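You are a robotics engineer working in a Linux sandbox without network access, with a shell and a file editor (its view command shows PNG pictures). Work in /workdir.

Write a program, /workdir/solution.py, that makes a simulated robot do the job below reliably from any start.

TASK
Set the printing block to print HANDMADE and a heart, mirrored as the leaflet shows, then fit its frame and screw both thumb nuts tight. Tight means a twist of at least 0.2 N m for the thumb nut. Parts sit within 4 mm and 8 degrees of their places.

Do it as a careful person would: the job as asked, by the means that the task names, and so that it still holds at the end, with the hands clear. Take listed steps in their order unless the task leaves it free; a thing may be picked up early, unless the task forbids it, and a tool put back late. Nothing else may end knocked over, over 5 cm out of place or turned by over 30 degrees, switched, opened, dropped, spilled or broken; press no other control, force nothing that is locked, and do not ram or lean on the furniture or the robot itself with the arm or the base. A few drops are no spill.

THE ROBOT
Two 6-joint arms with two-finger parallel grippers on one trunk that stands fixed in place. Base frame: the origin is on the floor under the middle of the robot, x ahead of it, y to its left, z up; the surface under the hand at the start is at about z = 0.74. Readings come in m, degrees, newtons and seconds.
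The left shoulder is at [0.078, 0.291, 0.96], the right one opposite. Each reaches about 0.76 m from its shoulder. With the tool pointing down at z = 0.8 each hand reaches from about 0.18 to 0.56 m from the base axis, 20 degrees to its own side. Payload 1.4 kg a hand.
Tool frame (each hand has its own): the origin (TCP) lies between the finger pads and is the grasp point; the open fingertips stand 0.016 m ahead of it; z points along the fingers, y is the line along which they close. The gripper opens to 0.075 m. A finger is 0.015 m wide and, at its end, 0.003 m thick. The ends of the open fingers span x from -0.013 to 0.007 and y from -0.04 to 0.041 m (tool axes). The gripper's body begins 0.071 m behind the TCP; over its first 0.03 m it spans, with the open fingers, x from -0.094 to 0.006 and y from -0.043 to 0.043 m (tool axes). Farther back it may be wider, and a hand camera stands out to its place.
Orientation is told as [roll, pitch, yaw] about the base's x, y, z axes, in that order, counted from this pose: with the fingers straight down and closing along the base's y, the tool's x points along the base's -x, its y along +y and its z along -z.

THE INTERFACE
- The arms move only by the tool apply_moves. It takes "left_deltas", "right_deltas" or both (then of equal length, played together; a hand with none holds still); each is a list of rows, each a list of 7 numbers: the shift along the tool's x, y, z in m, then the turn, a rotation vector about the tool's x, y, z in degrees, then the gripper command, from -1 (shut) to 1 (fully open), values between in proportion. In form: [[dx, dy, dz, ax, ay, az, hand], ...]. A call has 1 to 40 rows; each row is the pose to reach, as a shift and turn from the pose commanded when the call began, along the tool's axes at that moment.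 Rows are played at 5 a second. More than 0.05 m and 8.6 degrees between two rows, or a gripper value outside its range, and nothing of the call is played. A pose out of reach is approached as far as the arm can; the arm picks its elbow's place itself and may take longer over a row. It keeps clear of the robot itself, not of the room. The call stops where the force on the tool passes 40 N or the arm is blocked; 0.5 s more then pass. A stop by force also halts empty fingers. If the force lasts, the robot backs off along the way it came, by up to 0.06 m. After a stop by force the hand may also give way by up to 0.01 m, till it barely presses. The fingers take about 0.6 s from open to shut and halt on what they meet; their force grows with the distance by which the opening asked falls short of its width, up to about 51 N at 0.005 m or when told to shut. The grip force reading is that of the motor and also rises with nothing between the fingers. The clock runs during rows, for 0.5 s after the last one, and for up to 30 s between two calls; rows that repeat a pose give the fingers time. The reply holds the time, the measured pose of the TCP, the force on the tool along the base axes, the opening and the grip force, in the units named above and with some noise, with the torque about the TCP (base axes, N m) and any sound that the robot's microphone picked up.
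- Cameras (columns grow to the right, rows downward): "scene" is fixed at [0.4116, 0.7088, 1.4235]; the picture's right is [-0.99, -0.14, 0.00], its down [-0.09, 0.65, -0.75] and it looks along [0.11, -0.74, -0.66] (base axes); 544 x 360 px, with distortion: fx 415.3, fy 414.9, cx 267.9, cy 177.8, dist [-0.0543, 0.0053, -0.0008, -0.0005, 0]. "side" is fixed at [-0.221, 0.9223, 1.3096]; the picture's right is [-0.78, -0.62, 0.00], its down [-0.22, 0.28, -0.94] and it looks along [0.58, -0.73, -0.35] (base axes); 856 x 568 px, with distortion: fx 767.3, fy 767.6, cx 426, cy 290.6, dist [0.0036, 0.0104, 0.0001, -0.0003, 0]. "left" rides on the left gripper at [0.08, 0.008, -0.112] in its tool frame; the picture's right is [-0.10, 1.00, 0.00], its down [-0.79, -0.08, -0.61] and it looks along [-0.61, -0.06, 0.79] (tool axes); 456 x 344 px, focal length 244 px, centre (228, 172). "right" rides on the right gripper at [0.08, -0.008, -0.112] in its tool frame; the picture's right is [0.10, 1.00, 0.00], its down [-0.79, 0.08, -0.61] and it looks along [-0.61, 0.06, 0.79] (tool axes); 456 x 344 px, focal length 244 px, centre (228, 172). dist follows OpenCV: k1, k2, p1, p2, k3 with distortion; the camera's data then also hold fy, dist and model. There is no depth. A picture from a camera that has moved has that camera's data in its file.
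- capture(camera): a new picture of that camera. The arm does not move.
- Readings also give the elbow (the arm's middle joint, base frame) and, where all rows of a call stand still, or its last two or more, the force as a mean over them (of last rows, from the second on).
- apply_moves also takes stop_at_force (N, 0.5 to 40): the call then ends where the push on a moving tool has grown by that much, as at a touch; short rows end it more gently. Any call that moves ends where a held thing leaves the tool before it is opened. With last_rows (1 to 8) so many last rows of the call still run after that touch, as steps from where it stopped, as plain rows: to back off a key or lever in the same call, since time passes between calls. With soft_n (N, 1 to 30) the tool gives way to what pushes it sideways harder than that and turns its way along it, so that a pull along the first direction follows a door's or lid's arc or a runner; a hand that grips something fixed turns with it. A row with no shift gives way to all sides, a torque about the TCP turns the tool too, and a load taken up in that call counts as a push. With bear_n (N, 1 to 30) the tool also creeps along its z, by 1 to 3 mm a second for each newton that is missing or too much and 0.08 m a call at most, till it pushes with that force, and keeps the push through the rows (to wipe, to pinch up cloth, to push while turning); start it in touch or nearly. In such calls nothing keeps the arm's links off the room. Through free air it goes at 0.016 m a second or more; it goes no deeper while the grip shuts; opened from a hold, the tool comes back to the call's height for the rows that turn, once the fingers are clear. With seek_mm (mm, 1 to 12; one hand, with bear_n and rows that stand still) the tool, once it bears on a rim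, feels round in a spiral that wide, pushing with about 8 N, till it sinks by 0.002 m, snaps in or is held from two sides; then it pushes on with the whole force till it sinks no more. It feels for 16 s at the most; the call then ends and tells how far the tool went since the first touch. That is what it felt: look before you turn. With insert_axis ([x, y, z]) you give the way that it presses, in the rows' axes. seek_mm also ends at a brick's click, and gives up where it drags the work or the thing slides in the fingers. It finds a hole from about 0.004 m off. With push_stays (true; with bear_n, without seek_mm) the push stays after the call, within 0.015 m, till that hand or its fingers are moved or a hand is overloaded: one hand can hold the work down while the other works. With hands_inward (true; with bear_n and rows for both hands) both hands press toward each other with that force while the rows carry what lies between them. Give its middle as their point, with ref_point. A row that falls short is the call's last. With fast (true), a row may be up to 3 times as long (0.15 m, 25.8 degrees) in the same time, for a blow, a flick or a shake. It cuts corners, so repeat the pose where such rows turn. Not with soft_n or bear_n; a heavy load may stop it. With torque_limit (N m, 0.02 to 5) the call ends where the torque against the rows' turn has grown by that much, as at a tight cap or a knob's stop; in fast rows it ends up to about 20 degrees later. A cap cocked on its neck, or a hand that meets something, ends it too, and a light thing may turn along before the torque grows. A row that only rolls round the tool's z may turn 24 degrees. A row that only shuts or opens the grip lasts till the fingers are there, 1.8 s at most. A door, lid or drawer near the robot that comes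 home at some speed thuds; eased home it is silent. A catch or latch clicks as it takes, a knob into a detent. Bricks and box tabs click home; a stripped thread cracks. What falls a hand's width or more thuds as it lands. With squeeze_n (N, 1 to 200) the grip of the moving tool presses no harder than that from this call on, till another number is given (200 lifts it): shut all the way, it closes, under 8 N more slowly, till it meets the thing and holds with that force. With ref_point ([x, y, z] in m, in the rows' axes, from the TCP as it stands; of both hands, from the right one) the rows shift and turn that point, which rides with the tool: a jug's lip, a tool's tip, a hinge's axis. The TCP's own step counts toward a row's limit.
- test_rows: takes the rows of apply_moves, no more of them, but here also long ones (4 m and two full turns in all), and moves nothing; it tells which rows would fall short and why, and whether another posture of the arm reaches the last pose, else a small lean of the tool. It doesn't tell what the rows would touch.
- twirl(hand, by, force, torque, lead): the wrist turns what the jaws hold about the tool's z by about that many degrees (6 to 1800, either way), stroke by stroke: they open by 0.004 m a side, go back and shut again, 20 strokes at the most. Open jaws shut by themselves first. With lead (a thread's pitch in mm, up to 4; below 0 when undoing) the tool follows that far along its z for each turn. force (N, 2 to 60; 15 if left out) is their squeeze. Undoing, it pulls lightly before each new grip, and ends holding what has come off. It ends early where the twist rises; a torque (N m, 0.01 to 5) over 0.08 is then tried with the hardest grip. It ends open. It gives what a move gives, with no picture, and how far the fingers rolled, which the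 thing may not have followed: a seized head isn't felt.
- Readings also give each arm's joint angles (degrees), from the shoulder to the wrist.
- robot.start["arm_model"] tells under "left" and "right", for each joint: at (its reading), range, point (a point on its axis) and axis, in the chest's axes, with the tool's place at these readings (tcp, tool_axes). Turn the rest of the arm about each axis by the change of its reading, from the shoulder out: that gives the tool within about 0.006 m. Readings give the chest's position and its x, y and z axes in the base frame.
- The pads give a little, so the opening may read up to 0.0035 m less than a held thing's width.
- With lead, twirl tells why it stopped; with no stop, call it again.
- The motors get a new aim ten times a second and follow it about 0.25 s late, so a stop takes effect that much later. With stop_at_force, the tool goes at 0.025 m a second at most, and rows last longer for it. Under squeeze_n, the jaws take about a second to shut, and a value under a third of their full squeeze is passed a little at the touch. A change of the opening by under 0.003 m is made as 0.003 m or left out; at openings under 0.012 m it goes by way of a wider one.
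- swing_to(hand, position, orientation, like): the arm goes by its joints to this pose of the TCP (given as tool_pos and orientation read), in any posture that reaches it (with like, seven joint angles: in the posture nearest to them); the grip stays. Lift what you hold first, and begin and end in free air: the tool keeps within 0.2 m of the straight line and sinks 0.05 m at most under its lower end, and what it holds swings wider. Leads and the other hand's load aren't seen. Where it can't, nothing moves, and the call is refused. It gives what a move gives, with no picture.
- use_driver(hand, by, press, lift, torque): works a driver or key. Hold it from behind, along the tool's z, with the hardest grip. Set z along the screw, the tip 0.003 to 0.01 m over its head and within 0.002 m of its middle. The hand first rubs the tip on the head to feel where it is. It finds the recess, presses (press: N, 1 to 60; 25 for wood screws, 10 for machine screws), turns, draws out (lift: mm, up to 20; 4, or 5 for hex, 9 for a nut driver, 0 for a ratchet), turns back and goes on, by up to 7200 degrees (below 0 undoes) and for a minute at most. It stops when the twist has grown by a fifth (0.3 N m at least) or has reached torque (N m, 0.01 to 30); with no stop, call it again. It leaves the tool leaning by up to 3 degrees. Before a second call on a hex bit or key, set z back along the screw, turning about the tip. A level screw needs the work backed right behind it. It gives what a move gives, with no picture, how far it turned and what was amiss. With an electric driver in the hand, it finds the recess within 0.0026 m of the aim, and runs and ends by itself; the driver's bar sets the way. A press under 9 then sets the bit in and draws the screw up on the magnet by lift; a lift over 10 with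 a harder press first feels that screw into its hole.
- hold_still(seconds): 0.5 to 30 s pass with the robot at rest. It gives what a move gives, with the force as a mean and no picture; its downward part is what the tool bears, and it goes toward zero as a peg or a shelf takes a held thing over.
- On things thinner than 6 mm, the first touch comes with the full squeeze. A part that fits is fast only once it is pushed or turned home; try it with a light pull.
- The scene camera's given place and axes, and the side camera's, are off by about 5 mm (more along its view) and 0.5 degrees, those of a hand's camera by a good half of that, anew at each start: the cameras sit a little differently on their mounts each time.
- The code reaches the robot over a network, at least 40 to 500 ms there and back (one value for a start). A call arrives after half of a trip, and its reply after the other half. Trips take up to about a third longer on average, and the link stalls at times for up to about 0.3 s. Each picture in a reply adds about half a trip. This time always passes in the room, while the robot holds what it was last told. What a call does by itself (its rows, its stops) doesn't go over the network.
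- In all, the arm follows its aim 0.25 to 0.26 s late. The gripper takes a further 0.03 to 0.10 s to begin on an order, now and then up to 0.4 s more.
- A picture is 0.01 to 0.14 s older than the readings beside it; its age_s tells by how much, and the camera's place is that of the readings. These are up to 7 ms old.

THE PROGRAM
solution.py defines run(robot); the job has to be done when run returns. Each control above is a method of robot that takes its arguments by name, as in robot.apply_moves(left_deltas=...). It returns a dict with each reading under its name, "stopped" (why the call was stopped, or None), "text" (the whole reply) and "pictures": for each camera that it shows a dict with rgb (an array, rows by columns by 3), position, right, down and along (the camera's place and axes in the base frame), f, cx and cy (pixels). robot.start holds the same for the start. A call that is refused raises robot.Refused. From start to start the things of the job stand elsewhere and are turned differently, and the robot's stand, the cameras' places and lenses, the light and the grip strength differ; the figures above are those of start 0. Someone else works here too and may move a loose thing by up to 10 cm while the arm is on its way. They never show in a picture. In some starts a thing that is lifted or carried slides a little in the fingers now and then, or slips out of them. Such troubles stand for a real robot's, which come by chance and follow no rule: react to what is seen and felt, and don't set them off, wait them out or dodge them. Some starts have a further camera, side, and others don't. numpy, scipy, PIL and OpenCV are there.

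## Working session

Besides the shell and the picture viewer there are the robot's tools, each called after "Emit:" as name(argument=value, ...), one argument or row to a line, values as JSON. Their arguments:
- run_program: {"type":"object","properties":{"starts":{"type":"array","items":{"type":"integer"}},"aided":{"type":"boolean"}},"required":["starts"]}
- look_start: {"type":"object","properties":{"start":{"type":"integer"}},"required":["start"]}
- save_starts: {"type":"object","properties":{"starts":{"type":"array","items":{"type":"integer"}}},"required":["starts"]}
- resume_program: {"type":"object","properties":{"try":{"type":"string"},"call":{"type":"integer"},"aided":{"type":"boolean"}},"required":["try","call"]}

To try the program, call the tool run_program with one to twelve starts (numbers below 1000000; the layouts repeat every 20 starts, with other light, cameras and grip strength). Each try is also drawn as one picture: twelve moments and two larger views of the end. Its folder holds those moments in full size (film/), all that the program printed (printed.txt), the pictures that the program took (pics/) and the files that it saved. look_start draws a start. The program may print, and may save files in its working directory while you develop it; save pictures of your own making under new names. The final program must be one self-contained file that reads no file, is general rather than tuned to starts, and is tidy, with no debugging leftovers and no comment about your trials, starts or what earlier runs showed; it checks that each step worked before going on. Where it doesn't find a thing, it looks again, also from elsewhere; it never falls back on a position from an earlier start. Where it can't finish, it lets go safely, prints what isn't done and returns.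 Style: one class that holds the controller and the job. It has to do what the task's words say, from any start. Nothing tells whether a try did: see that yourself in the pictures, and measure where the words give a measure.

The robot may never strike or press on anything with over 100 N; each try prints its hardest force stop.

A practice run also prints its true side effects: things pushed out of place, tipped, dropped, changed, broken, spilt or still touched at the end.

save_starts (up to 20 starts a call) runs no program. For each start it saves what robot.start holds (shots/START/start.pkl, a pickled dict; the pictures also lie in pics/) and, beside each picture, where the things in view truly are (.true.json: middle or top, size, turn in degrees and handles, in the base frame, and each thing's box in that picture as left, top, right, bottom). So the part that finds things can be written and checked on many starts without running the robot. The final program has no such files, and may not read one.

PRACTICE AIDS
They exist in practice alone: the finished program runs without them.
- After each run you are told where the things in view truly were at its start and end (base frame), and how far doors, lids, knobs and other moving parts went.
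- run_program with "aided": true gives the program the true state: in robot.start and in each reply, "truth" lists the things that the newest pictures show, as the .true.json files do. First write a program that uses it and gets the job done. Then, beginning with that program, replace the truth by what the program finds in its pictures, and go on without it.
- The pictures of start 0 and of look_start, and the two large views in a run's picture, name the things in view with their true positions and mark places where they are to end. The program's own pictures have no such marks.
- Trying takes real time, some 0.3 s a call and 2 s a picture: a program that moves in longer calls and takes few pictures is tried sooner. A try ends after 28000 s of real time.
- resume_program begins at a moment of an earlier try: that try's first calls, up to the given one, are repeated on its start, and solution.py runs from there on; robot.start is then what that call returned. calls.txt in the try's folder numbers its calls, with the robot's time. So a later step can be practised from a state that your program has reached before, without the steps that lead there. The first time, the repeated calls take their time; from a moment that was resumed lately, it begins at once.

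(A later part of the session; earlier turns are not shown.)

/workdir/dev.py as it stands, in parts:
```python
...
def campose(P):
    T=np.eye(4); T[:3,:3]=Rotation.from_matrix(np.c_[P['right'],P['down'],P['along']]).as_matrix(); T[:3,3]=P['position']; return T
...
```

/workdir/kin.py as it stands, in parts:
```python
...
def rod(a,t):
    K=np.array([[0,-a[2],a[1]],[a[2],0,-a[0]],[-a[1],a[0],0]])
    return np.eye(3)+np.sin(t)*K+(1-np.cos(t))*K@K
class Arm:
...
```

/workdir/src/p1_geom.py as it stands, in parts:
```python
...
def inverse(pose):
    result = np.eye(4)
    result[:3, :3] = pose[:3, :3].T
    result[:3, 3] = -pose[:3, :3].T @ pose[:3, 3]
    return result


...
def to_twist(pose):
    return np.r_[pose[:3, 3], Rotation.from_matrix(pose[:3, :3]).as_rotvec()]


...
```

```bash
cd /workdir && cat dev.py t1.py t2.py ex3.py; cat mont.py crop.py
```

```text
import pickle, importlib, sys
exec(''.join(open(f'/workdir/src/{n}.py').read() for n in ('p0_head','p1_geom','p2_vision')))
np.set_printoptions(precision=2,suppress=True,linewidth=200)
V=Vision()
def body(kind,pose,riding=False,**k): return Record(kind=kind,pose=pose,riding=riding,**k)
def campose(P):
    T=np.eye(4); T[:3,:3]=Rotation.from_matrix(np.c_[P['right'],P['down'],P['along']]).as_matrix(); T[:3,3]=P['position']; return T
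def toolpose(r,h):
    T=np.eye(4); T[:3,:3]=Rotation.from_euler('xyz',r[h+'_orientation'],degrees=True).as_matrix()@np.diag([-1,1,-1.]); T[:3,3]=r[h+'_tool_pos']; return T
LAY=[('H',80,-185,6),('M',10,-185,-4),('E',-60,-185,183),('D',80,-245,177),('A',10,-245,3),('K',-60,-245,0),('N',80,185,-3),('*',10,185,180),('D',-60,185,4),('L',80,245,5),('A',10,245,2),('T',-60,245,-6)]
def scene():
    B=[body('board',np.eye(4)),body('cradle',np.eye(4)),body('holder',np.eye(4)),body('frame',shift(.135,0,.012)),body('nut',shift(-.073,.044)),body('nut',shift(-.073,-.044))]
    return B+[body('block',shift(x*MM,y*MM)@turn(0,0,a*DEG),name=n) for n,x,y,a in LAY]
def fingers(mount,w):
    I=inverse(mount); return [body('plus finger',I@shift(0,w/2),True),body('minus finger',I@shift(0,-w/2),True),body('palm',I,True)]
def world(truth):
    t=[t for t in truth if t['name']=='type holder'][0]; return shift(t['centre'][0],t['centre'][1],0.748)@turn(0,0,(t['yaw']+90)*DEG)
def draw(view,E,sc=3):
    im=cv2.resize(view.rgb.astype(np.uint8)[...,::-1],None,fx=sc,fy=sc,interpolation=cv2.INTER_CUBIC)
    for m,a,f,r in zip(E.middle,E.along,E.found,E.misfit):
        c=(255,0,0) if not f else (0,255,0) if abs(r)<0.6 else (0,0,255)
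        cv2.line(im,tuple((((m-a*0.35+0.5)*sc-0.5)*16).round().astype(int)),tuple((((m+a*0.35+0.5)*sc-0.5)*16).round().astype(int)),c,1,cv2.LINE_AA,4)
    return im
exec(open('dev.py').read())
import time
out=[];R=[]
for run in ('004_start0','004_start8'):
    D=pickle.load(open(f'runs/{run}/log.pkl','rb')); W=world(D['start']['truth'])
    for i,e in enumerate(D['log']):
        if e['kind']!='pic' or e['tag']=='grip': continue
        h=e['h']; C=campose(e['pic']); mount=inverse(toolpose(e['r'],h))@C
        v=V.make_view(e['pic'],inverse(W)@C); c0=v.camera; B=scene()+fingers(mount,e['r'][h+'_opening'])
        if run.endswith('0') and i>=196: del B[4]
        t=time.time(); V.align_roughly(v,B); c1=v.camera; t1=time.time()
        E,cov=V.fit(v,B,[.01,.01,.01,.05,.05,.05],{},radii=(12,8,5,3,2))
        d=to_twist(inverse(c0)@v.camera)
        good=E.found&(abs(E.misfit)<0.7)
        if not e['tag'].startswith('st'): print(run[-1],i,h,d[:3]*1000,d[3:]/DEG,to_twist(inverse(c1)@v.camera)[3:]/DEG,len(good),good.mean().round(2),round(t1-t,2),round(time.time()-t1,2))
        R.append(dict(run=run,i=i,e=e,cam=v.camera,W=W,mount=mount,good=good.mean()))
        if (run[-1],i) in (('8',1),('0',5)): out.append(draw(v,E,2))
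pickle.dump(R,open('tmp/fit1.pkl','wb')); cv2.imwrite('tmp/a.png',np.hstack(out+[draw(v,E,2)])[:600])
exec(open('dev.py').read())
R=pickle.load(open('tmp/fit1.pkl','rb'))
R=[r for k,r in enumerate(R) if r['good']>0.5 and (not r['e']['tag'].startswith('st') or k%8==0)]
G.update(ty=110,oy=110)
B0=scene(); keys=list(G); nb=len(B0); NP=len(keys)+3*nb+1
off=np.zeros((nb,3)); G0=dict(G); bias=0
for it,rad in enumerate([6,5,4,3,3,2,2]):
    SH=make_shapes(G); SHAPES.update(SH)
    dP={}
    for k in keys:
        g=dict(G); g[k]+=1e-3; S2=make_shapes(g)
        dP[k]={n:(S2[n].pieces-SH[n].pieces).mean(1)/1e-3 for n in SH}
    N=np.zeros((NP,NP)); b=np.zeros(NP); st=[]; mats=[]
    for r in R:
        e=r['e']; v=V.make_view(e['pic'],r['cam']); B=scene()
        for x,o in zip(B,off): x.pose=x.pose@shift(o[0]*MM,o[1]*MM)@turn(0,0,o[2]*DEG)
        if r['run'].endswith('0') and r['i']>=196: B[4].pose=shift(0,0,-1)
        B+=fingers(r['mount'],e['r'][e['h']+'_opening'])
        E,cov=V.fit(v,B,[.01,.01,.01,.05,.05,.05],{},radii=(rad+1,rad)); r['cam']=v.camera; r['cov']=cov
        J=np.zeros((len(E.owner),NP))
        for n in np.unique(E.owner):
            m=E.owner==n; pose=V.in_camera(v,B[n]); pt=apply(pose,E.point[m]); way=E.normal[m]
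            pull=(np.c_[way,-np.sum(way*pt[:,:2],1)/pt[:,2]]*v.f/pt[:,2:])@pose[:3,:3]
            for j,k in enumerate(keys): J[m,j]=np.sum(pull*dP[k][B[n].kind][E.number[m]],1)
            c=len(keys)+3*n; J[m,c:c+2]=pull[:,:2]*MM; J[m,c+2]=np.cross(E.point[m],pull)[:,2]*DEG
        lum=lambda s: np.log(cv2.remap(v.rgb,*(E.middle+(E.offset+s)[:,None]*E.normal).astype(np.float32).T[:,None],cv2.INTER_LINEAR)[0].mean(1)+8)
        J[:,-1]=np.tanh(lum(2)-lum(-2))
        w=E.weight; C=E.rows; A=C.T@(C*w[:,None])+np.eye(6)*1e2; X=C.T@(J*w[:,None])
        N+=J.T@(J*w[:,None])-X.T@np.linalg.solve(A,X); b+=J.T@(w*E.misfit)-X.T@np.linalg.solve(A,C.T@(w*E.misfit))
        r['good']=(E.found&(abs(E.misfit)<0.7)).mean(); st.append(r['good']); mats.append(np.c_[np.sort(E.sides,1),E.found,E.misfit*np.sign(E.sides[:,1]-E.sides[:,0]+0.1)])
    sg=np.r_[[0.05 if k in('hy','bz') else 5 for k in keys],np.tile([0.3,0.3,0.3],nb),1]; sg[len(keys):len(keys)+9]=[1,1,.01,.01,.01,.01,.001,.001,.001]
    x0=np.r_[[G[k]-G0[k] for k in keys],off.ravel(),0]
    d=np.linalg.solve(N+np.diag(1/sg**2),b-x0/sg**2)
    for k,x in zip(keys,d): G[k]+=x
    off+=d[len(keys):-1].reshape(-1,3)
    print(it,np.mean(st).round(3),d[-1].round(2),{k:round(float(x),2) for k,x in G.items()} if it>4 else '')
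print(off.T)
M=np.vstack(mats)
for a,c in np.unique(M[:,:2],axis=0):
    m=(M[:,0]==a)&(M[:,1]==c); f=m&(M[:,2]>0)
    if m.sum()>100: print(int(a),int(c),m.sum(),'found %.2f med %.2f mad %.2f'%(f.sum()/m.sum(),np.median(M[f,3]),1.48*np.median(abs(M[f,3]-np.median(M[f,3])))))
pickle.dump(R,open('tmp/fit2.pkl','wb')); pickle.dump(G,open('tmp/G.pkl','wb'))
def run(robot):
    np.set_printoptions(precision=2,suppress=True,linewidth=200)
    x=Ex(robot); T={t['name']:t for t in robot.start['truth']}; H=np.array(T['type holder']['centre']); H[2]=0
    h='left'
    def rep(r,n=''):
        print(n,r['clock'],(np.array(r[h+'_tool_pos'])-x.cmd[h][0])*1000,np.degrees(logR(ori(r[h+'_orientation'])@x.cmd[h][1].T)),r[h+'_contact_force'],r.get(h+'_mean force'),r[h+'_opening'],r[h+'_grip_force'],r['stopped'])
    x.goj(h,H+[-0.08,0.1,0.87],tool(0))
    x.goj(h,H+[0,0.05,0.825],tool(-90,-10))
    for i in range(12): rep(x.play(h,[x.cmd[h]]),'still')
    for i in range(6): rep(robot.hold_still(seconds=2),'hold')
    p=x.cmd[h][0].copy(); R=x.cmd[h][1]
    for i in range(12):
        x.go(h,p+[0,0,0.02],R); rep(x.go(h,p,R,step=0.005,hold=1),'down')
    x.cap(h)
    # touch the holder top with shut fingers
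    x.go(h,H+[0.021,0.05,0.81],R,g=-1,hold=3); x.cap(h)
    for z in np.arange(0.798,0.768,-0.003):
        rep(x.go(h,H+[0.021,0.05,z],R,hold=3),f'z {z:.3f}')
    x.cap(h)
    x.go(h,H+[0.021,0.05,0.82],R); 
    x.go(h,H+[0,0.05,0.81],R,hold=2); x.cap(h)
    x.go(h,H+[0,0.05,0.782],R,hold=2,step=0.005); x.cap(h)
    for dx in np.arange(0.003,0.04,0.003):
        rep(x.go(h,H+[-dx,0.05,0.782],R,hold=3),f'dx {dx:.3f}')
    x.cap(h)
    x.go(h,H+[-0.005,0.05,0.782],R,hold=2,step=0.005); 
    x.go(h,H+[0,0.05,0.83],R,hold=2); x.cap(h)
    r=x.go(h,H+[0.021,0.05,0.76],R,hold=0,step=0.004,stop_at_force=6); rep(r,'stop'); print(r['text'])
    for i in range(3): rep(x.play(h,[x.cmd[h]]*2),'still')
    x.save()
import sys
from PIL import Image, ImageDraw
out=sys.argv[1]; cols=int(sys.argv[2]); sc=float(sys.argv[3]); fs=sys.argv[4:]
ims=[Image.open(f).convert('RGB') for f in fs]
w=int(max(i.width for i in ims)*sc); h=int(max(i.height for i in ims)*sc)
W=Image.new('RGB',(w*cols,h*((len(ims)+cols-1)//cols)))
for k,(i,f) in enumerate(zip(ims,fs)):
    j=i.resize((int(i.width*sc),int(i.height*sc)),Image.LANCZOS); ImageDraw.Draw(j).text((3,3),f.split('/')[-1],fill=(255,255,0))
    W.paste(j,((k%cols)*w,(k//cols)*h))
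W.save(out)
import sys
from PIL import Image
out=sys.argv[1]; cols=int(sys.argv[2]); S=int(sys.argv[3]); items=sys.argv[4:]
W=Image.new('RGB',(S*cols,S*((len(items)+cols-1)//cols)))
for k,it in enumerate(items):
    f,x,y,r=it.split(':')[:4]; x,y,r=int(x),int(y),int(r)
    j=Image.open(f).convert('RGB').crop((x-r,y-r,x+r,y+r)).resize((S,S),Image.BICUBIC)
    if len(it.split(':'))>4: j=j.rotate(float(it.split(':')[4]))
    W.paste(j,((k%cols)*S,(k//cols)*S))
W.save(out)
```

View /workdir/start0/pics/000_scene.png

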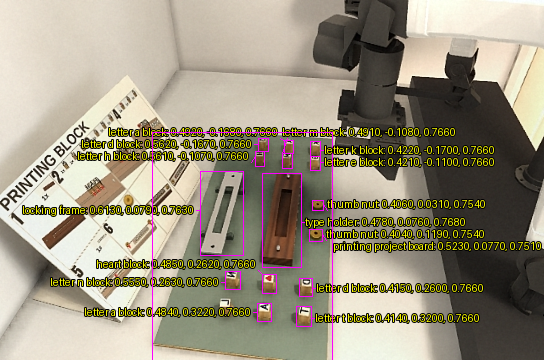

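```bash
cd /workdir && ls runs/004_start8/pics | head -100; python3 mont.py tmp/a.png 3 1.3 $(ls runs/004_start8/pics/*.png | sed -n '3,14p'); cat ex2.py; cat shots/0/pics/000_scene.true.json | head -c 3000
```

```text
000_left.json
000_left.png
000_right.json
000_right.png
000_scene.json
000_scene.png
000_side.json
000_side.png
004_left.json
004_left.png
006_left.json
006_left.png
009_left.json
009_left.png
011_left.json
011_left.png
017_left.json
017_left.png
023_left.json
023_left.png
028_left.json
028_left.png
034_left.json
034_left.png
038_left.json
038_left.png
043_left.json
043_left.png
049_left.json
049_left.png
055_left.json
055_left.png
061_left.json
061_left.png
064_left.json
064_left.png
070_left.json
070_left.png
076_left.json
076_left.png
082_left.json
082_left.png
088_left.json
088_left.png
091_left.json
091_left.png
097_left.json
097_left.png
103_left.json
103_left.png
109_left.json
109_left.png
115_left.json
115_left.png
118_left.json
118_left.png
124_left.json
124_left.png
130_left.json
130_left.png
135_left.json
135_left.png
141_left.json
141_left.png
144_left.json
144_left.png
150_left.json
150_left.png
156_left.json
156_left.png
161_left.json
161_left.png
167_left.json
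167_left.png
170_left.json
170_left.png
173_left.json
173_left.png
175_left.json
175_left.png
177_left.json
177_left.png
179_left.json
179_left.png
182_left.json
182_left.png
184_left.json
184_left.png
186_left.json
186_left.png
188_left.json
188_left.png
191_left.json
191_left.png
193_left.json
193_left.png
195_left.json
195_left.png
198_left.json
198_left.png
def run(robot):
    x=Ex(robot); T={t['name']:t for t in robot.start['truth']}; H=np.array(T['type holder']['centre']); H[2]=0
    h='left'
    x.goj(h,H+[-0.08,0.1,0.87],tool(0)); x.cap(h)
    x.goj(h,H+[-0.02,0.1,0.85],tool(-45)); x.cap(h)
    x.goj(h,H+[0,0.04,0.825],tool(-90,-10)); x.cap(h)
    q0=x.qc(h)
    for j in range(6):
        amp=[1.2,1.2,2,3,3,3][j]
        for k,a in enumerate([1,.75,.5,.25,0,-.25,-.5,-.75,-1,-.75,-.5,-.25,0,.25,.5,.75,1,0]):
            q=q0.copy(); q[j]+=np.radians(a*amp); x.goq(h,q,hold=2,tag=f'st{j}')
            if k in (0,4,8,12,16): x.cap(h,f'st{j}')
    for p,R in [([0,0.0,0.83],tool(-90,-20)),([0,-0.06,0.82],tool(-90,-30)),([0,0.06,0.82],tool(-90,0)),([0,0.11,0.82],tool(-90,0)),([-0.03,0.11,0.83],tool(-45,0)),([-0.01,0.11,0.82],tool(0,0)),
                ([0.0,0.06,0.83],tool(0,-15)),([0.0,0.0,0.83],tool(0,-25)),([0.06,0.0,0.83],tool(0,-35)),([0.13,0.0,0.82],tool(0,-35)),([0.13,0.09,0.82],tool(0,-35)),([0.16,0.09,0.83],tool(0,-45)),
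                ([0.0,0.09,0.84],tool(45,0)),([0.0,0.06,0.83],tool(90,0)),([0.0,0.0,0.84],tool(90,15)),([0.13,0.0,0.82],tool(90,20,20)),([0.0,0.15,0.83],tool(90,0)),([0.01,0.23,0.82],tool(90,0)),([0.01,0.3,0.81],tool(90,-20)),
                ([0.04,0.22,0.84],tool(0,-10)),([0.08,0.22,0.82],tool(0,-30)),([0.14,0.22,0.80],tool(0,-40)),([0.0,0.15,0.86],tool(-45,-10)),([0.01,0.13,0.82],tool(-90,-10)),([0.01,0.1,0.815],tool(-90,-30)),([-0.06,0.1,0.80],tool(-90,-30)),([-0.06,0.1,0.86],tool(-90,0))]:
        x.goj(h,H+p,R); x.cap(h,'tour')
    x.goj(h,[0.28,0.4,0.92],tool(0))
    for g in (1,0.5,0,-0.5,-1,1):
        x.play(h,[x.cmd[h]]*3,g=g); x.cap(h,'grip')
    h='right'
    for p,R in [([-0.05,-0.2,0.88],tool(0)),([0,-0.2,0.83],tool(0)),([0.05,-0.2,0.82],tool(0,-20)),([0.12,-0.2,0.82],tool(0,-35)),([0.02,-0.15,0.85],tool(45,-10)),([0.01,-0.13,0.82],tool(90,-10)),([0.01,-0.1,0.815],tool(90,-30)),([-0.06,-0.1,0.805],tool(90,-30)),([0,-0.03,0.82],tool(90,-30)),([-0.03,-0.11,0.85],tool(45,-5)),([-0.02,-0.11,0.83],tool(0,-5)),([-0.02,-0.15,0.85],tool(-45,0)),([0.01,-0.185,0.82],tool(-90,0)),([0.01,-0.25,0.82],tool(-90,0))]:
        x.goj(h,H+p,R); x.cap(h,'tour')
    x.goj(h,[0.28,-0.4,0.92],tool(0))
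    for g in (1,0.5,0,-0.5,-1,1):
        x.play(h,[x.cmd[h]]*3,g=g); x.cap(h,'grip')
    x.save()
{"time_s": 0.0, "things": [{"name": "type holder", "centre": [0.478, 0.076, 0.768], "size": [0.256, 0.06, 0.039], "yaw": -89.0, "tilt": 0, "foot_top_z": [0.748, 0.787], "box": [262, 173, 301, 267]}, {"name": "letter h block", "centre": [0.561, -0.107, 0.766], "size": [0.016, 0.024, 0.036], "yaw": -83.0, "tilt": 0, "foot_top_z": [0.748, 0.784], "box": [255, 151, 264, 166]}, {"name": "letter a block", "centre": [0.484, 0.322, 0.766], "size": [0.016, 0.024, 0.036], "yaw": -87.0, "tilt": 0, "foot_top_z": [0.748, 0.784], "box": [257, 303, 271, 321]}, {"name": "letter n block", "centre": [0.555, 0.263, 0.766], "size": [0.016, 0.024, 0.036], "yaw": -92.0, "tilt": 0, "foot_top_z": [0.748, 0.784], "box": [225, 271, 240, 289]}, {"name": "letter d block", "centre": [0.415, 0.26, 0.766], "size": [0.016, 0.024, 0.036], "yaw": -85.0, "tilt": 0, "foot_top_z": [0.748, 0.784], "box": [299, 278, 312, 296]}, {"name": "letter m block", "centre": [0.491, -0.108, 0.766], "size": [0.016, 0.024, 0.036], "yaw": -93.0, "tilt": 0, "foot_top_z": [0.748, 0.784], "box": [282, 153, 292, 168]}, {"name": "letter a block", "centre": [0.492, -0.168, 0.766], "size": [0.016, 0.024, 0.036], "yaw": -86.0, "tilt": 0, "foot_top_z": [0.748, 0.784], "box": [284, 140, 293, 153]}, {"name": "letter d block", "centre": [0.562, -0.167, 0.766], "size": [0.016, 0.024, 0.036], "yaw": 88.0, "tilt": 0, "foot_top_z": [0.748, 0.784], "box": [258, 138, 268, 151]}, {"name": "letter e block", "centre": [0.421, -0.11, 0.766], "size": [0.016, 0.024, 0.036], "yaw": 94.0, "tilt": 0, "foot_top_z": [0.748, 0.784], "box": [310, 156, 320, 170]}, {"name": "heart block", "centre": [0.485, 0.262, 0.766], "size": [0.016, 0.024, 0.036], "yaw":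 91.0, "tilt": 0, "foot_top_z": [0.748, 0.784], "box": [262, 274, 276, 293]}, {"name": "locking frame", "centre": [0.613, 0.079, 0.763], "size": [0.252, 0.044, 0.006], "yaw": -89.0, "tilt": 0, "foot_top_z": [0.76, 0.766], "box": [200, 171, 243, 255]}, {"name": "thumb nut", "centre": [0.404, 0.119, 0.754], "size": [0.025, 0.025, 0.012], "yaw": -89.0, "tilt": 0, "foot_top_z": [0.748, 0.76], "box": [309, 229, 322, 241]}, {"name": "thumb nut", "centre": [0.406, 0.031, 0.754], "size": [0.025, 0.025, 0.012], "yaw": -89.0, "tilt": 0, "foot_top_z": [0.748, 0.76], "box": [312, 200, 323, 210]}, {"name": "letter t block", "centre": [0.414, 0.32, 0.766], "size": [0.016, 0.024, 0.036], "yaw": -95.0, "tilt": 0, "foot_top_z": [0.748, 0.784], "box": [296, 306, 311, 326]}, {"name": "printing project board", "centre": [0.523, 0.077, 0.751], "size": [0.64, 0.3, 0.023], "yaw": -89.0, "tilt": 0, "foot_top_z": [0.74, 0.763], "box": [152, 132, 332, 366]}, {"name": "letter k block", "centre": [0.422, -0.17, 0.766], "size": [0.016, 0.024, 0.036], "yaw": -89.0, "tilt": 0, "foot_top_z": [0.748, 0.784], "box": [310, 141, 320, 156]}]}
```

```bash
cd /workdir && python3 mont.py tmp/a.png 3 1.3 runs/004_start8/pics/{004,011,170,173,177,182,184,191,198}_left.png; ls runs/004_start8/pics | tail -90 | grep png | tr '\n' ' '
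```

```text
188_left.png 191_left.png 193_left.png 195_left.png 198_left.png 200_left.png 202_left.png 204_left.png 207_left.png 209_left.png 211_left.png 214_left.png 217_left.png 219_left.png 221_left.png 223_left.png 225_left.png 228_left.png 230_left.png 235_left.png 237_left.png 239_left.png 241_left.png 243_left.png 245_left.png 249_right.png 251_right.png 253_right.png 255_right.png 258_right.png 260_right.png 262_right.png 264_right.png 266_right.png 269_right.png 271_right.png 273_right.png 275_right.png 277_right.png 282_right.png 284_right.png 286_right.png 288_right.png 290_right.png 292_right.png 
```

View /workdir/tmp/a.png

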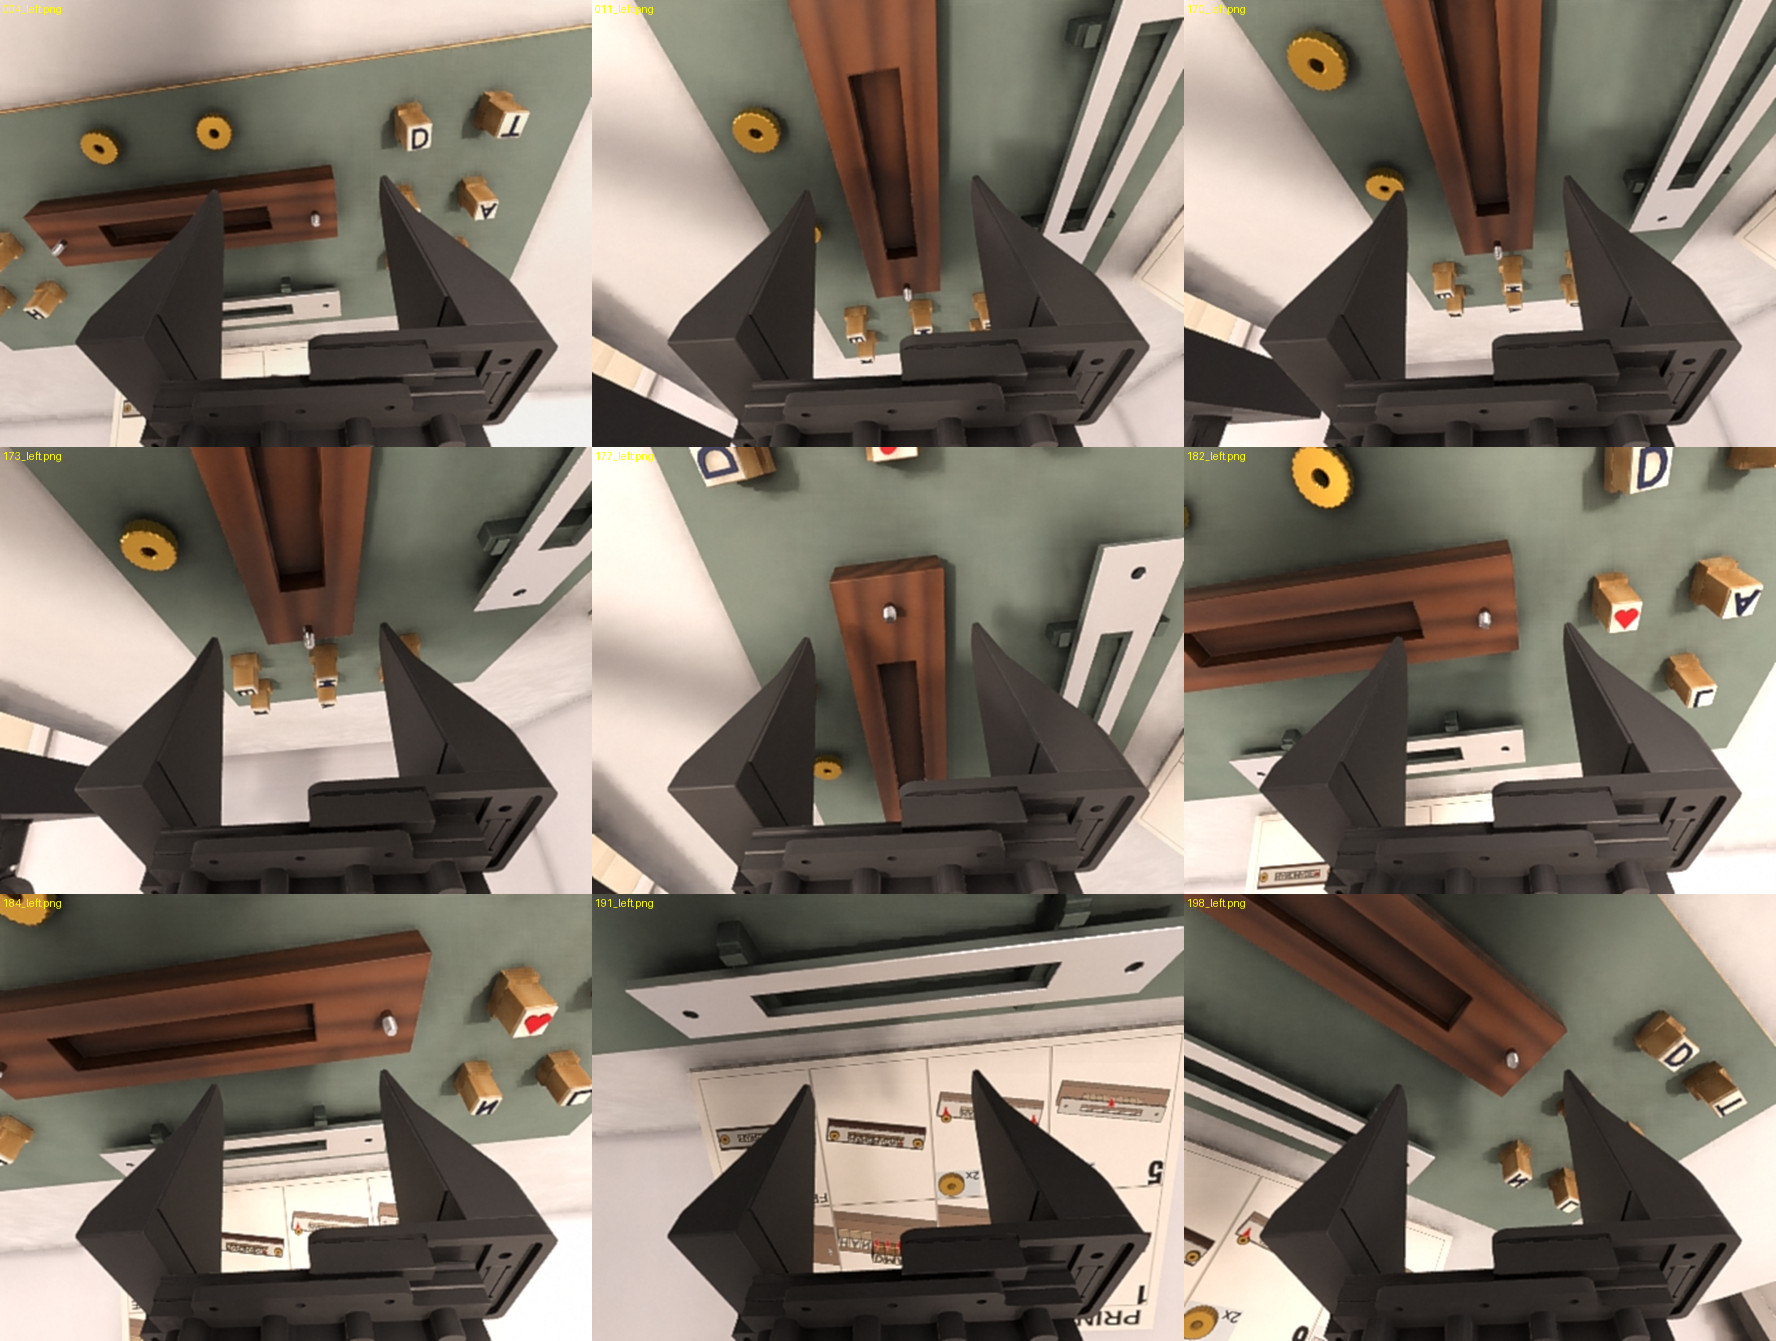

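```bash
cd /workdir && cat > t3.py <<'EOF'
exec(open('dev.py').read())
exec(open('kin.py').read())
from scipy.optimize import least_squares
R=pickle.load(open('tmp/fit2.pkl','rb'))
U=[0,1,3,4,5,6]
print(pickle.load(open('tmp/G.pkl','rb')))
def frames(A,q):
    Rm=np.eye(3); t=np.zeros(3); AX=[];P=[]
    for i in range(6):
        AX.append(Rm@A.ax[i]); P.append(Rm@A.pt[i]+t)
        Q=rod(A.ax[i],q[i]-A.at[i]); t=t+Rm@(A.pt[i]-Q@A.pt[i]); Rm=Rm@Q
    return np.array(AX),np.array(P),Rm@A.p+t,Rm@A.R
for run in ('004_start0','004_start8'):
  st=pickle.load(open(f'runs/{run}/log.pkl','rb'))['start']
  for h in ('left','right'):
    A=Arm(st,h); rs=[r for r in R if r['run']==run and r['e']['h']==h and r['good']>0.6]
    if run.endswith('0') and h=='left': print(A.pt,A.ax,np.degrees(A.rng),np.degrees(A.at),A.p,A.R)
    X=[];Y=[];Wt=[]
    for r in rs:
        q=np.radians(np.array(r['e']['r'][h+'_joint angles'])[U]); AX,P,p,Rt=frames(A,q)
        C=campose(r['e']['pic']); Ct=r['W']@r['cam']; y=to_twist(inverse(C)@Ct)
        Rc=C[:3,:3]; pc=C[:3,3]
        J=np.vstack([Rc.T@np.cross(AX,pc-P).T,Rc.T@AX.T])
        com=p+Rt@[-0.04,0,-0.11]
        tau=np.einsum('ij,ij->i',AX,np.cross(com-P,[0,0,-10.]))
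        Wm=np.zeros((6,6)); Wm[:3,:3]=Rc.T; Wm[3:,3:]=Rc.T; Wm[:3,3:]=Rc.T@np.cross(np.eye(3),pc-r['W'][:3,3]).T
        X.append(np.c_[J,J*tau,np.eye(6),Wm,J*np.tanh(tau/0.05)]); Y.append(y); Wt.append(np.linalg.cholesky(np.linalg.inv(r['cov']+np.diag([.0005]*3+[.002]*3)**2)).T)
    X=np.array(X);Y=np.array(Y);Wt=np.array(Wt)
    for name,sg in (('off',[.03]*6+[1e-6]*6+[.003]*3+[.01]*3+[.001,.001,.0005,1e-5,1e-5,.005]+[1e-6]*6),('off+flex',[.03]*6+[.05]*6+[.003]*3+[.01]*3+[.001,.001,.0005,1e-5,1e-5,.005]+[1e-6]*6),('+lash',[.03]*6+[.05]*6+[.003]*3+[.01]*3+[.001,.001,.0005,1e-5,1e-5,.005]+[.01]*6)):
        a=(Wt@X).reshape(-1,X.shape[2]); b=(Wt@Y[...,None]).ravel()
        N=a.T@a+np.diag(1/np.square(sg)); x=np.linalg.solve(N,a.T@b); res=Y-X@x
        print(run,h,len(rs),name,'rms',np.sqrt((res**2).mean(0))*[1e3,1e3,1e3,57,57,57],'\n   off',x[:6]/DEG,'flex',x[6:12]/DEG,'mount',x[12:18]*[1e3,1e3,1e3,57,57,57],'W',x[18:24]*[1e3,1e3,1e3,57,57,57],'lash',x[24:]/DEG)
    if run.endswith('8') and h=='left':
        for r,e in zip(rs,res): print(r['i'],r['e']['tag'],e*[1e3,1e3,1e3,57,57,57],np.sqrt(np.diag(r['cov']))*[1e3,1e3,1e3,57,57,57])
EOF
python3 t3.py
```

```text
{'hx': np.float64(29.863023555704537), 'hy': np.float64(127.85136213316329), 'hz': np.float64(23.40371613108626), 'sx': np.float64(12.583968637231637), 'sy': np.float64(72.87479433382124), 'sz': np.float64(11.146561963127063), 'ty': np.float64(110.07123015094689), 'tr': np.float64(2.018252090474905), 'tz': np.float64(38.656867917679655), 'fx': np.float64(11.927273107534653), 'fy': np.float64(7.674332358687187), 'fz': np.float64(11.209636804917407), 'mx': np.float64(8.865062741652391), 'my': np.float64(7.769960297785041), 'mz': np.float64(33.116443993807174), 'px': np.float64(8.552292200637643), 'py': np.float64(7.549958181739672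), 'pz': np.float64(33.12393434489556), 'ax': np.float64(21.84213701040731), 'ay': np.float64(125.98742061071353), 'az': np.float64(5.267150230435729), 'wx': np.float64(9.814014028442772), 'wy': np.float64(73.52748815452776), 'oy': np.float64(110.10610757046265), 'orr': np.float64(3.6122960911235853), 'nr': np.float64(12.033182272203085), 'nz': np.float64(11.308936330611328), 'nh': np.float64(3.724183052251906), 'b0': np.float64(-103.68334488332808), 'b1': np.float64(193.19519632711015), 'by': np.float64(318.66476617647646), 'bz': np.float64(8.0)}
[[0.06 0.3  0.92]
 [0.08 0.29 0.96]
 [0.12 0.27 1.22]
 [0.34 0.16 1.25]
 [0.37 0.14 1.17]
 [0.34 0.16 1.14]] [[ 0.    0.   -1.  ]
 [ 0.46  0.89  0.  ]
 [ 0.46  0.89  0.  ]
 [ 0.46  0.89  0.  ]
 [ 0.89 -0.46  0.01]
 [-0.    0.01  1.  ]] [[-148.  173.]
 [ -88.  118.]
 [   2.  175.]
 [ -88.   88.]
 [   2.  178.]
 [-118.  118.]] [27.19  9.25 88.34 82.06 89.58 26.73] [0.3  0.16 1.01] [[-1.    0.01  0.  ]
 [ 0.01  1.   -0.01]
 [-0.   -0.01 -1.  ]]
004_start0 left 33 off rms [0.71 0.71 0.92 0.19 0.15 0.17] 
   off [-0.21  0.02  0.6   0.13 -0.02 -1.98] flex [0. 0. 0. 0. 0. 0.] mount [ 2.06  0.2  -0.87 -0.24 -0.22 -0.01] W [ 3.56 -1.79  0.03  0.   -0.   -0.07] lash [0. 0. 0. 0. 0. 0.]
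004_start0 left 33 off+flex rms [0.71 0.69 0.88 0.15 0.13 0.17] 
   off [-0.22 -0.62  0.84  0.28 -0.06 -1.97] flex [ 0.    0.1  -0.09  0.33  1.19  0.66] mount [ 2.09 -0.65  0.04 -0.3  -0.21  0.01] W [ 3.81 -1.89 -0.06  0.   -0.   -0.08] lash [ 0. -0.  0.  0.  0.  0.]
004_start0 left 33 +lash rms [0.72 0.7  0.87 0.12 0.14 0.17] 
   off [-0.23 -0.52  0.63  0.28 -0.08 -1.99] flex [ 0.    0.1  -0.05  0.08  0.9   0.24] mount [ 2.12 -0.71  0.04 -0.28 -0.2   0.03] W [ 3.75 -1.9  -0.06  0.   -0.   -0.06] lash [ 0.   -0.06  0.07  0.12  0.05  0.18]
004_start0 right 14 off rms [0.68 0.61 0.6  0.14 0.18 0.09] 
   off [-0.05  0.2   0.38  0.06  0.45 -0.85] flex [ 0. -0. -0.  0.  0. -0.] mount [ 0.33 -2.59  2.33 -0.29  0.27  0.05] W [ 1.16  0.33 -0.01 -0.   -0.    0.42] lash [ 0.  0.  0. -0.  0. -0.]
004_start0 right 14 off+flex rms [0.67 0.51 0.6  0.09 0.15 0.09] 
   off [-0.06  0.19  1.23  0.28  0.32 -0.92] flex [ 0.    0.04 -0.48  0.61  1.73 -0.02] mount [ 0.39 -3.08  2.7  -0.41  0.22  0.03] W [ 0.87  0.14  0.02 -0.   -0.    0.38] lash [ 0.  0.  0. -0.  0. -0.]
004_start0 right 14 +lash rms [0.67 0.51 0.58 0.09 0.15 0.09] 
   off [-0.06  0.15  1.15  0.29  0.32 -0.92] flex [ 0.    0.05 -0.5   0.67  1.49 -0.02] mount [ 0.41 -3.09  2.7  -0.4   0.22  0.03] W [ 0.87  0.14  0.02 -0.   -0.    0.38] lash [ 0.    0.02  0.13 -0.02  0.04 -0.01]
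004_start8 left 33 off rms [3.18 0.73 0.98 0.19 0.16 0.18] 
   off [ 0.86 -0.56  1.4  -2.12  1.86  1.7 ] flex [ 0.  0.  0. -0.  0.  0.] mount [-0.77  1.93 -1.85  0.23 -0.2   0.1 ] W [-1.25  0.95  0.26  0.   -0.   -0.21] lash [ 0. -0.  0.  0.  0.  0.]
004_start8 left 33 off+flex rms [3.16 0.73 0.89 0.14 0.16 0.2 ] 
   off [ 0.85 -1.57  2.17 -1.97  1.78  1.62] flex [ 0.    0.2  -0.31  0.16  1.95  1.38] mount [-0.87  1.33 -1.25  0.17 -0.11  0.07] W [-1.06  0.86  0.07 -0.   -0.   -0.22] lash [ 0. -0.  0.  0.  0.  0.]
004_start8 left 33 +lash rms [3.15 0.74 0.82 0.13 0.18 0.21] 
   off [ 0.84 -1.4   1.83 -1.96  1.76  1.57] flex [ 0.    0.2  -0.27 -0.1   0.54  0.57] mount [-0.89  1.24 -1.25  0.18 -0.09  0.07] W [-1.07  0.81  0.09  0.   -0.   -0.18] lash [ 0.   -0.16  0.2   0.12  0.22  0.45]
2  [ 0.44 -0.25 -0.59 -0.11 -0.04 -0.1 ] [0.23 0.27 0.11 0.06 0.04 0.02]
4  [ 0.45 -0.75 -0.88 -0.1   0.27 -0.12] [0.2  0.28 0.09 0.06 0.04 0.03]
6  [ 0.21 -0.33 -1.27  0.09  0.17 -0.16] [0.18 0.21 0.13 0.06 0.04 0.04]
23 st0 [ 0.16 -0.43 -0.73 -0.01  0.09 -0.12] [0.17 0.22 0.14 0.06 0.04 0.04]
59 st2 [ 0.21  0.11 -0.03 -0.04 -0.04 -0.03] [0.18 0.22 0.14 0.06 0.04 0.04]
97 st3 [ 0.02  0.84  0.79  0.04 -0.07  0.13] [0.17 0.21 0.15 0.05 0.04 0.05]
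133 st5 [ 0.18  0.26 -0.08  0.    0.04 -0.06] [0.17 0.2  0.13 0.05 0.04 0.04]
146 tour [ 0.34 -0.76 -0.11  0.09  0.02 -0.15] [0.15 0.17 0.16 0.04 0.03 0.04]
148 tour [ 0.35  0.67 -0.35  0.1   0.04 -0.01] [0.14 0.18 0.18 0.05 0.04 0.04]
150 tour [-0.19  1.28  0.39  0.14 -0.02  0.04] [0.19 0.28 0.14 0.08 0.05 0.04]
152 tour [-0.12  0.8   1.02  0.1  -0.32 -0.05] [0.22 0.26 0.11 0.08 0.05 0.04]
154 tour [-0.83 -0.37  1.11 -0.13 -0.13  0.14] [0.21 0.3  0.1  0.08 0.05 0.03]
156 tour [-0.88 -0.67 -0.45 -0.24 -0.24  0.13] [0.15 0.16 0.09 0.04 0.04 0.02]
158 tour [ 1.77 -0.46  1.03 -0.01  0.15  0.07] [0.23 0.17 0.09 0.04 0.05 0.02]
160 tour [ 1.19 -0.11  0.66  0.07  0.29  0.45] [0.26 0.14 0.08 0.04 0.05 0.02]
162 tour [-0.89 -0.19  0.08 -0.11  0.22  0.57] [0.56 0.34 0.25 0.08 0.1  0.05]
164 tour [-17.62   1.7    1.92  -0.06   0.05   0.47] [1.03 0.45 0.39 0.1  0.25 0.11]
166 tour [-0.75 -0.54  0.45  0.22  0.55  0.51] [0.69 0.27 0.21 0.08 0.21 0.08]
170 tour [ 0.39 -0.82  0.01 -0.04 -0.09  0.12] [0.24 0.29 0.14 0.08 0.05 0.02]
172 tour [-0.77  1.61  1.63  0.03  0.16 -0.03] [0.22 0.34 0.19 0.08 0.05 0.04]
174 tour [-0.55  0.99  0.11 -0.1  -0.08 -0.16] [0.26 0.42 0.17 0.11 0.06 0.05]
176 tour [ 0.39 -0.29  0.02 -0.01  0.3   0.12] [0.6  0.61 0.21 0.13 0.16 0.09]
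178 tour [-0.04 -0.76 -0.68  0.28  0.01  0.05] [0.25 0.29 0.14 0.08 0.06 0.04]
180 tour [ 0.13  1.1  -0.37  0.3  -0.06 -0.16] [0.19 0.23 0.09 0.07 0.05 0.04]
182 tour [ 0.13  0.13  0.07 -0.04 -0.06  0.06] [0.22 0.17 0.1  0.07 0.08 0.04]
185 tour [ 1.82 -0.12 -0.53 -0.1   0.13 -0.27] [0.23 0.22 0.12 0.06 0.06 0.03]
187 tour [ 1.02 -1.02 -0.39  0.12  0.15 -0.18] [0.28 0.31 0.14 0.09 0.09 0.04]
189 tour [ 1.72  0.1  -0.95 -0.02  0.17 -0.17] [0.16 0.12 0.11 0.06 0.09 0.05]
191 tour [ 0.4  -1.22 -0.21 -0.05  0.16 -0.18] [0.18 0.22 0.1  0.05 0.03 0.03]
193 tour [ 0.01 -0.46 -1.2  -0.15  0.21 -0.1 ] [0.18 0.2  0.09 0.06 0.04 0.03]
195 tour [ 0.03  0.6   1.87 -0.14 -0.16 -0.03] [0.16 0.15 0.11 0.04 0.04 0.04]
197 tour [ 0.4  -0.02 -0.16 -0.08  0.15  0.03] [0.16 0.17 0.14 0.06 0.04 0.05]
199 tour [-0.04  0.17 -0.68  0.22  0.1  -0.02] [0.28 0.42 0.23 0.09 0.06 0.07]
004_start8 right 14 off rms [0.92 1.5  0.96 0.19 0.2  0.12] 
   off [ 0.91 -1.06  0.89 -4.36 -0.24 -0.48] flex [0. 0. 0. 0. 0. 0.] mount [ 2.07 -4.27 -1.35 -0.33  0.23 -0.11] W [-11.78  -8.29  -0.25   0.    -0.    -1.29] lash [ 0. -0.  0.  0.  0.  0.]
004_start8 right 14 off+flex rms [0.96 1.18 0.96 0.09 0.18 0.1 ] 
   off [ 0.88 -3.01  3.13 -4.06 -0.48 -0.51] flex [ 0.    0.38 -0.94  1.37  3.05  0.12] mount [ 2.18 -5.93  0.31 -0.55  0.1  -0.19] W [-11.51  -8.1   -0.44   0.    -0.    -1.25] lash [ 0. -0.  0.  0.  0.  0.]
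004_start8 right 14 +lash rms [0.98 1.17 0.95 0.1  0.18 0.09] 
   off [ 0.86 -2.78  2.91 -4.07 -0.51 -0.56] flex [ 0.    0.39 -0.98  1.34  2.06  0.13] mount [ 2.2  -5.95  0.3  -0.54  0.09 -0.21] W [-11.45  -7.98  -0.44   0.    -0.    -1.29] lash [ 0.   -0.31  0.32  0.04  0.18  0.1 ]
```

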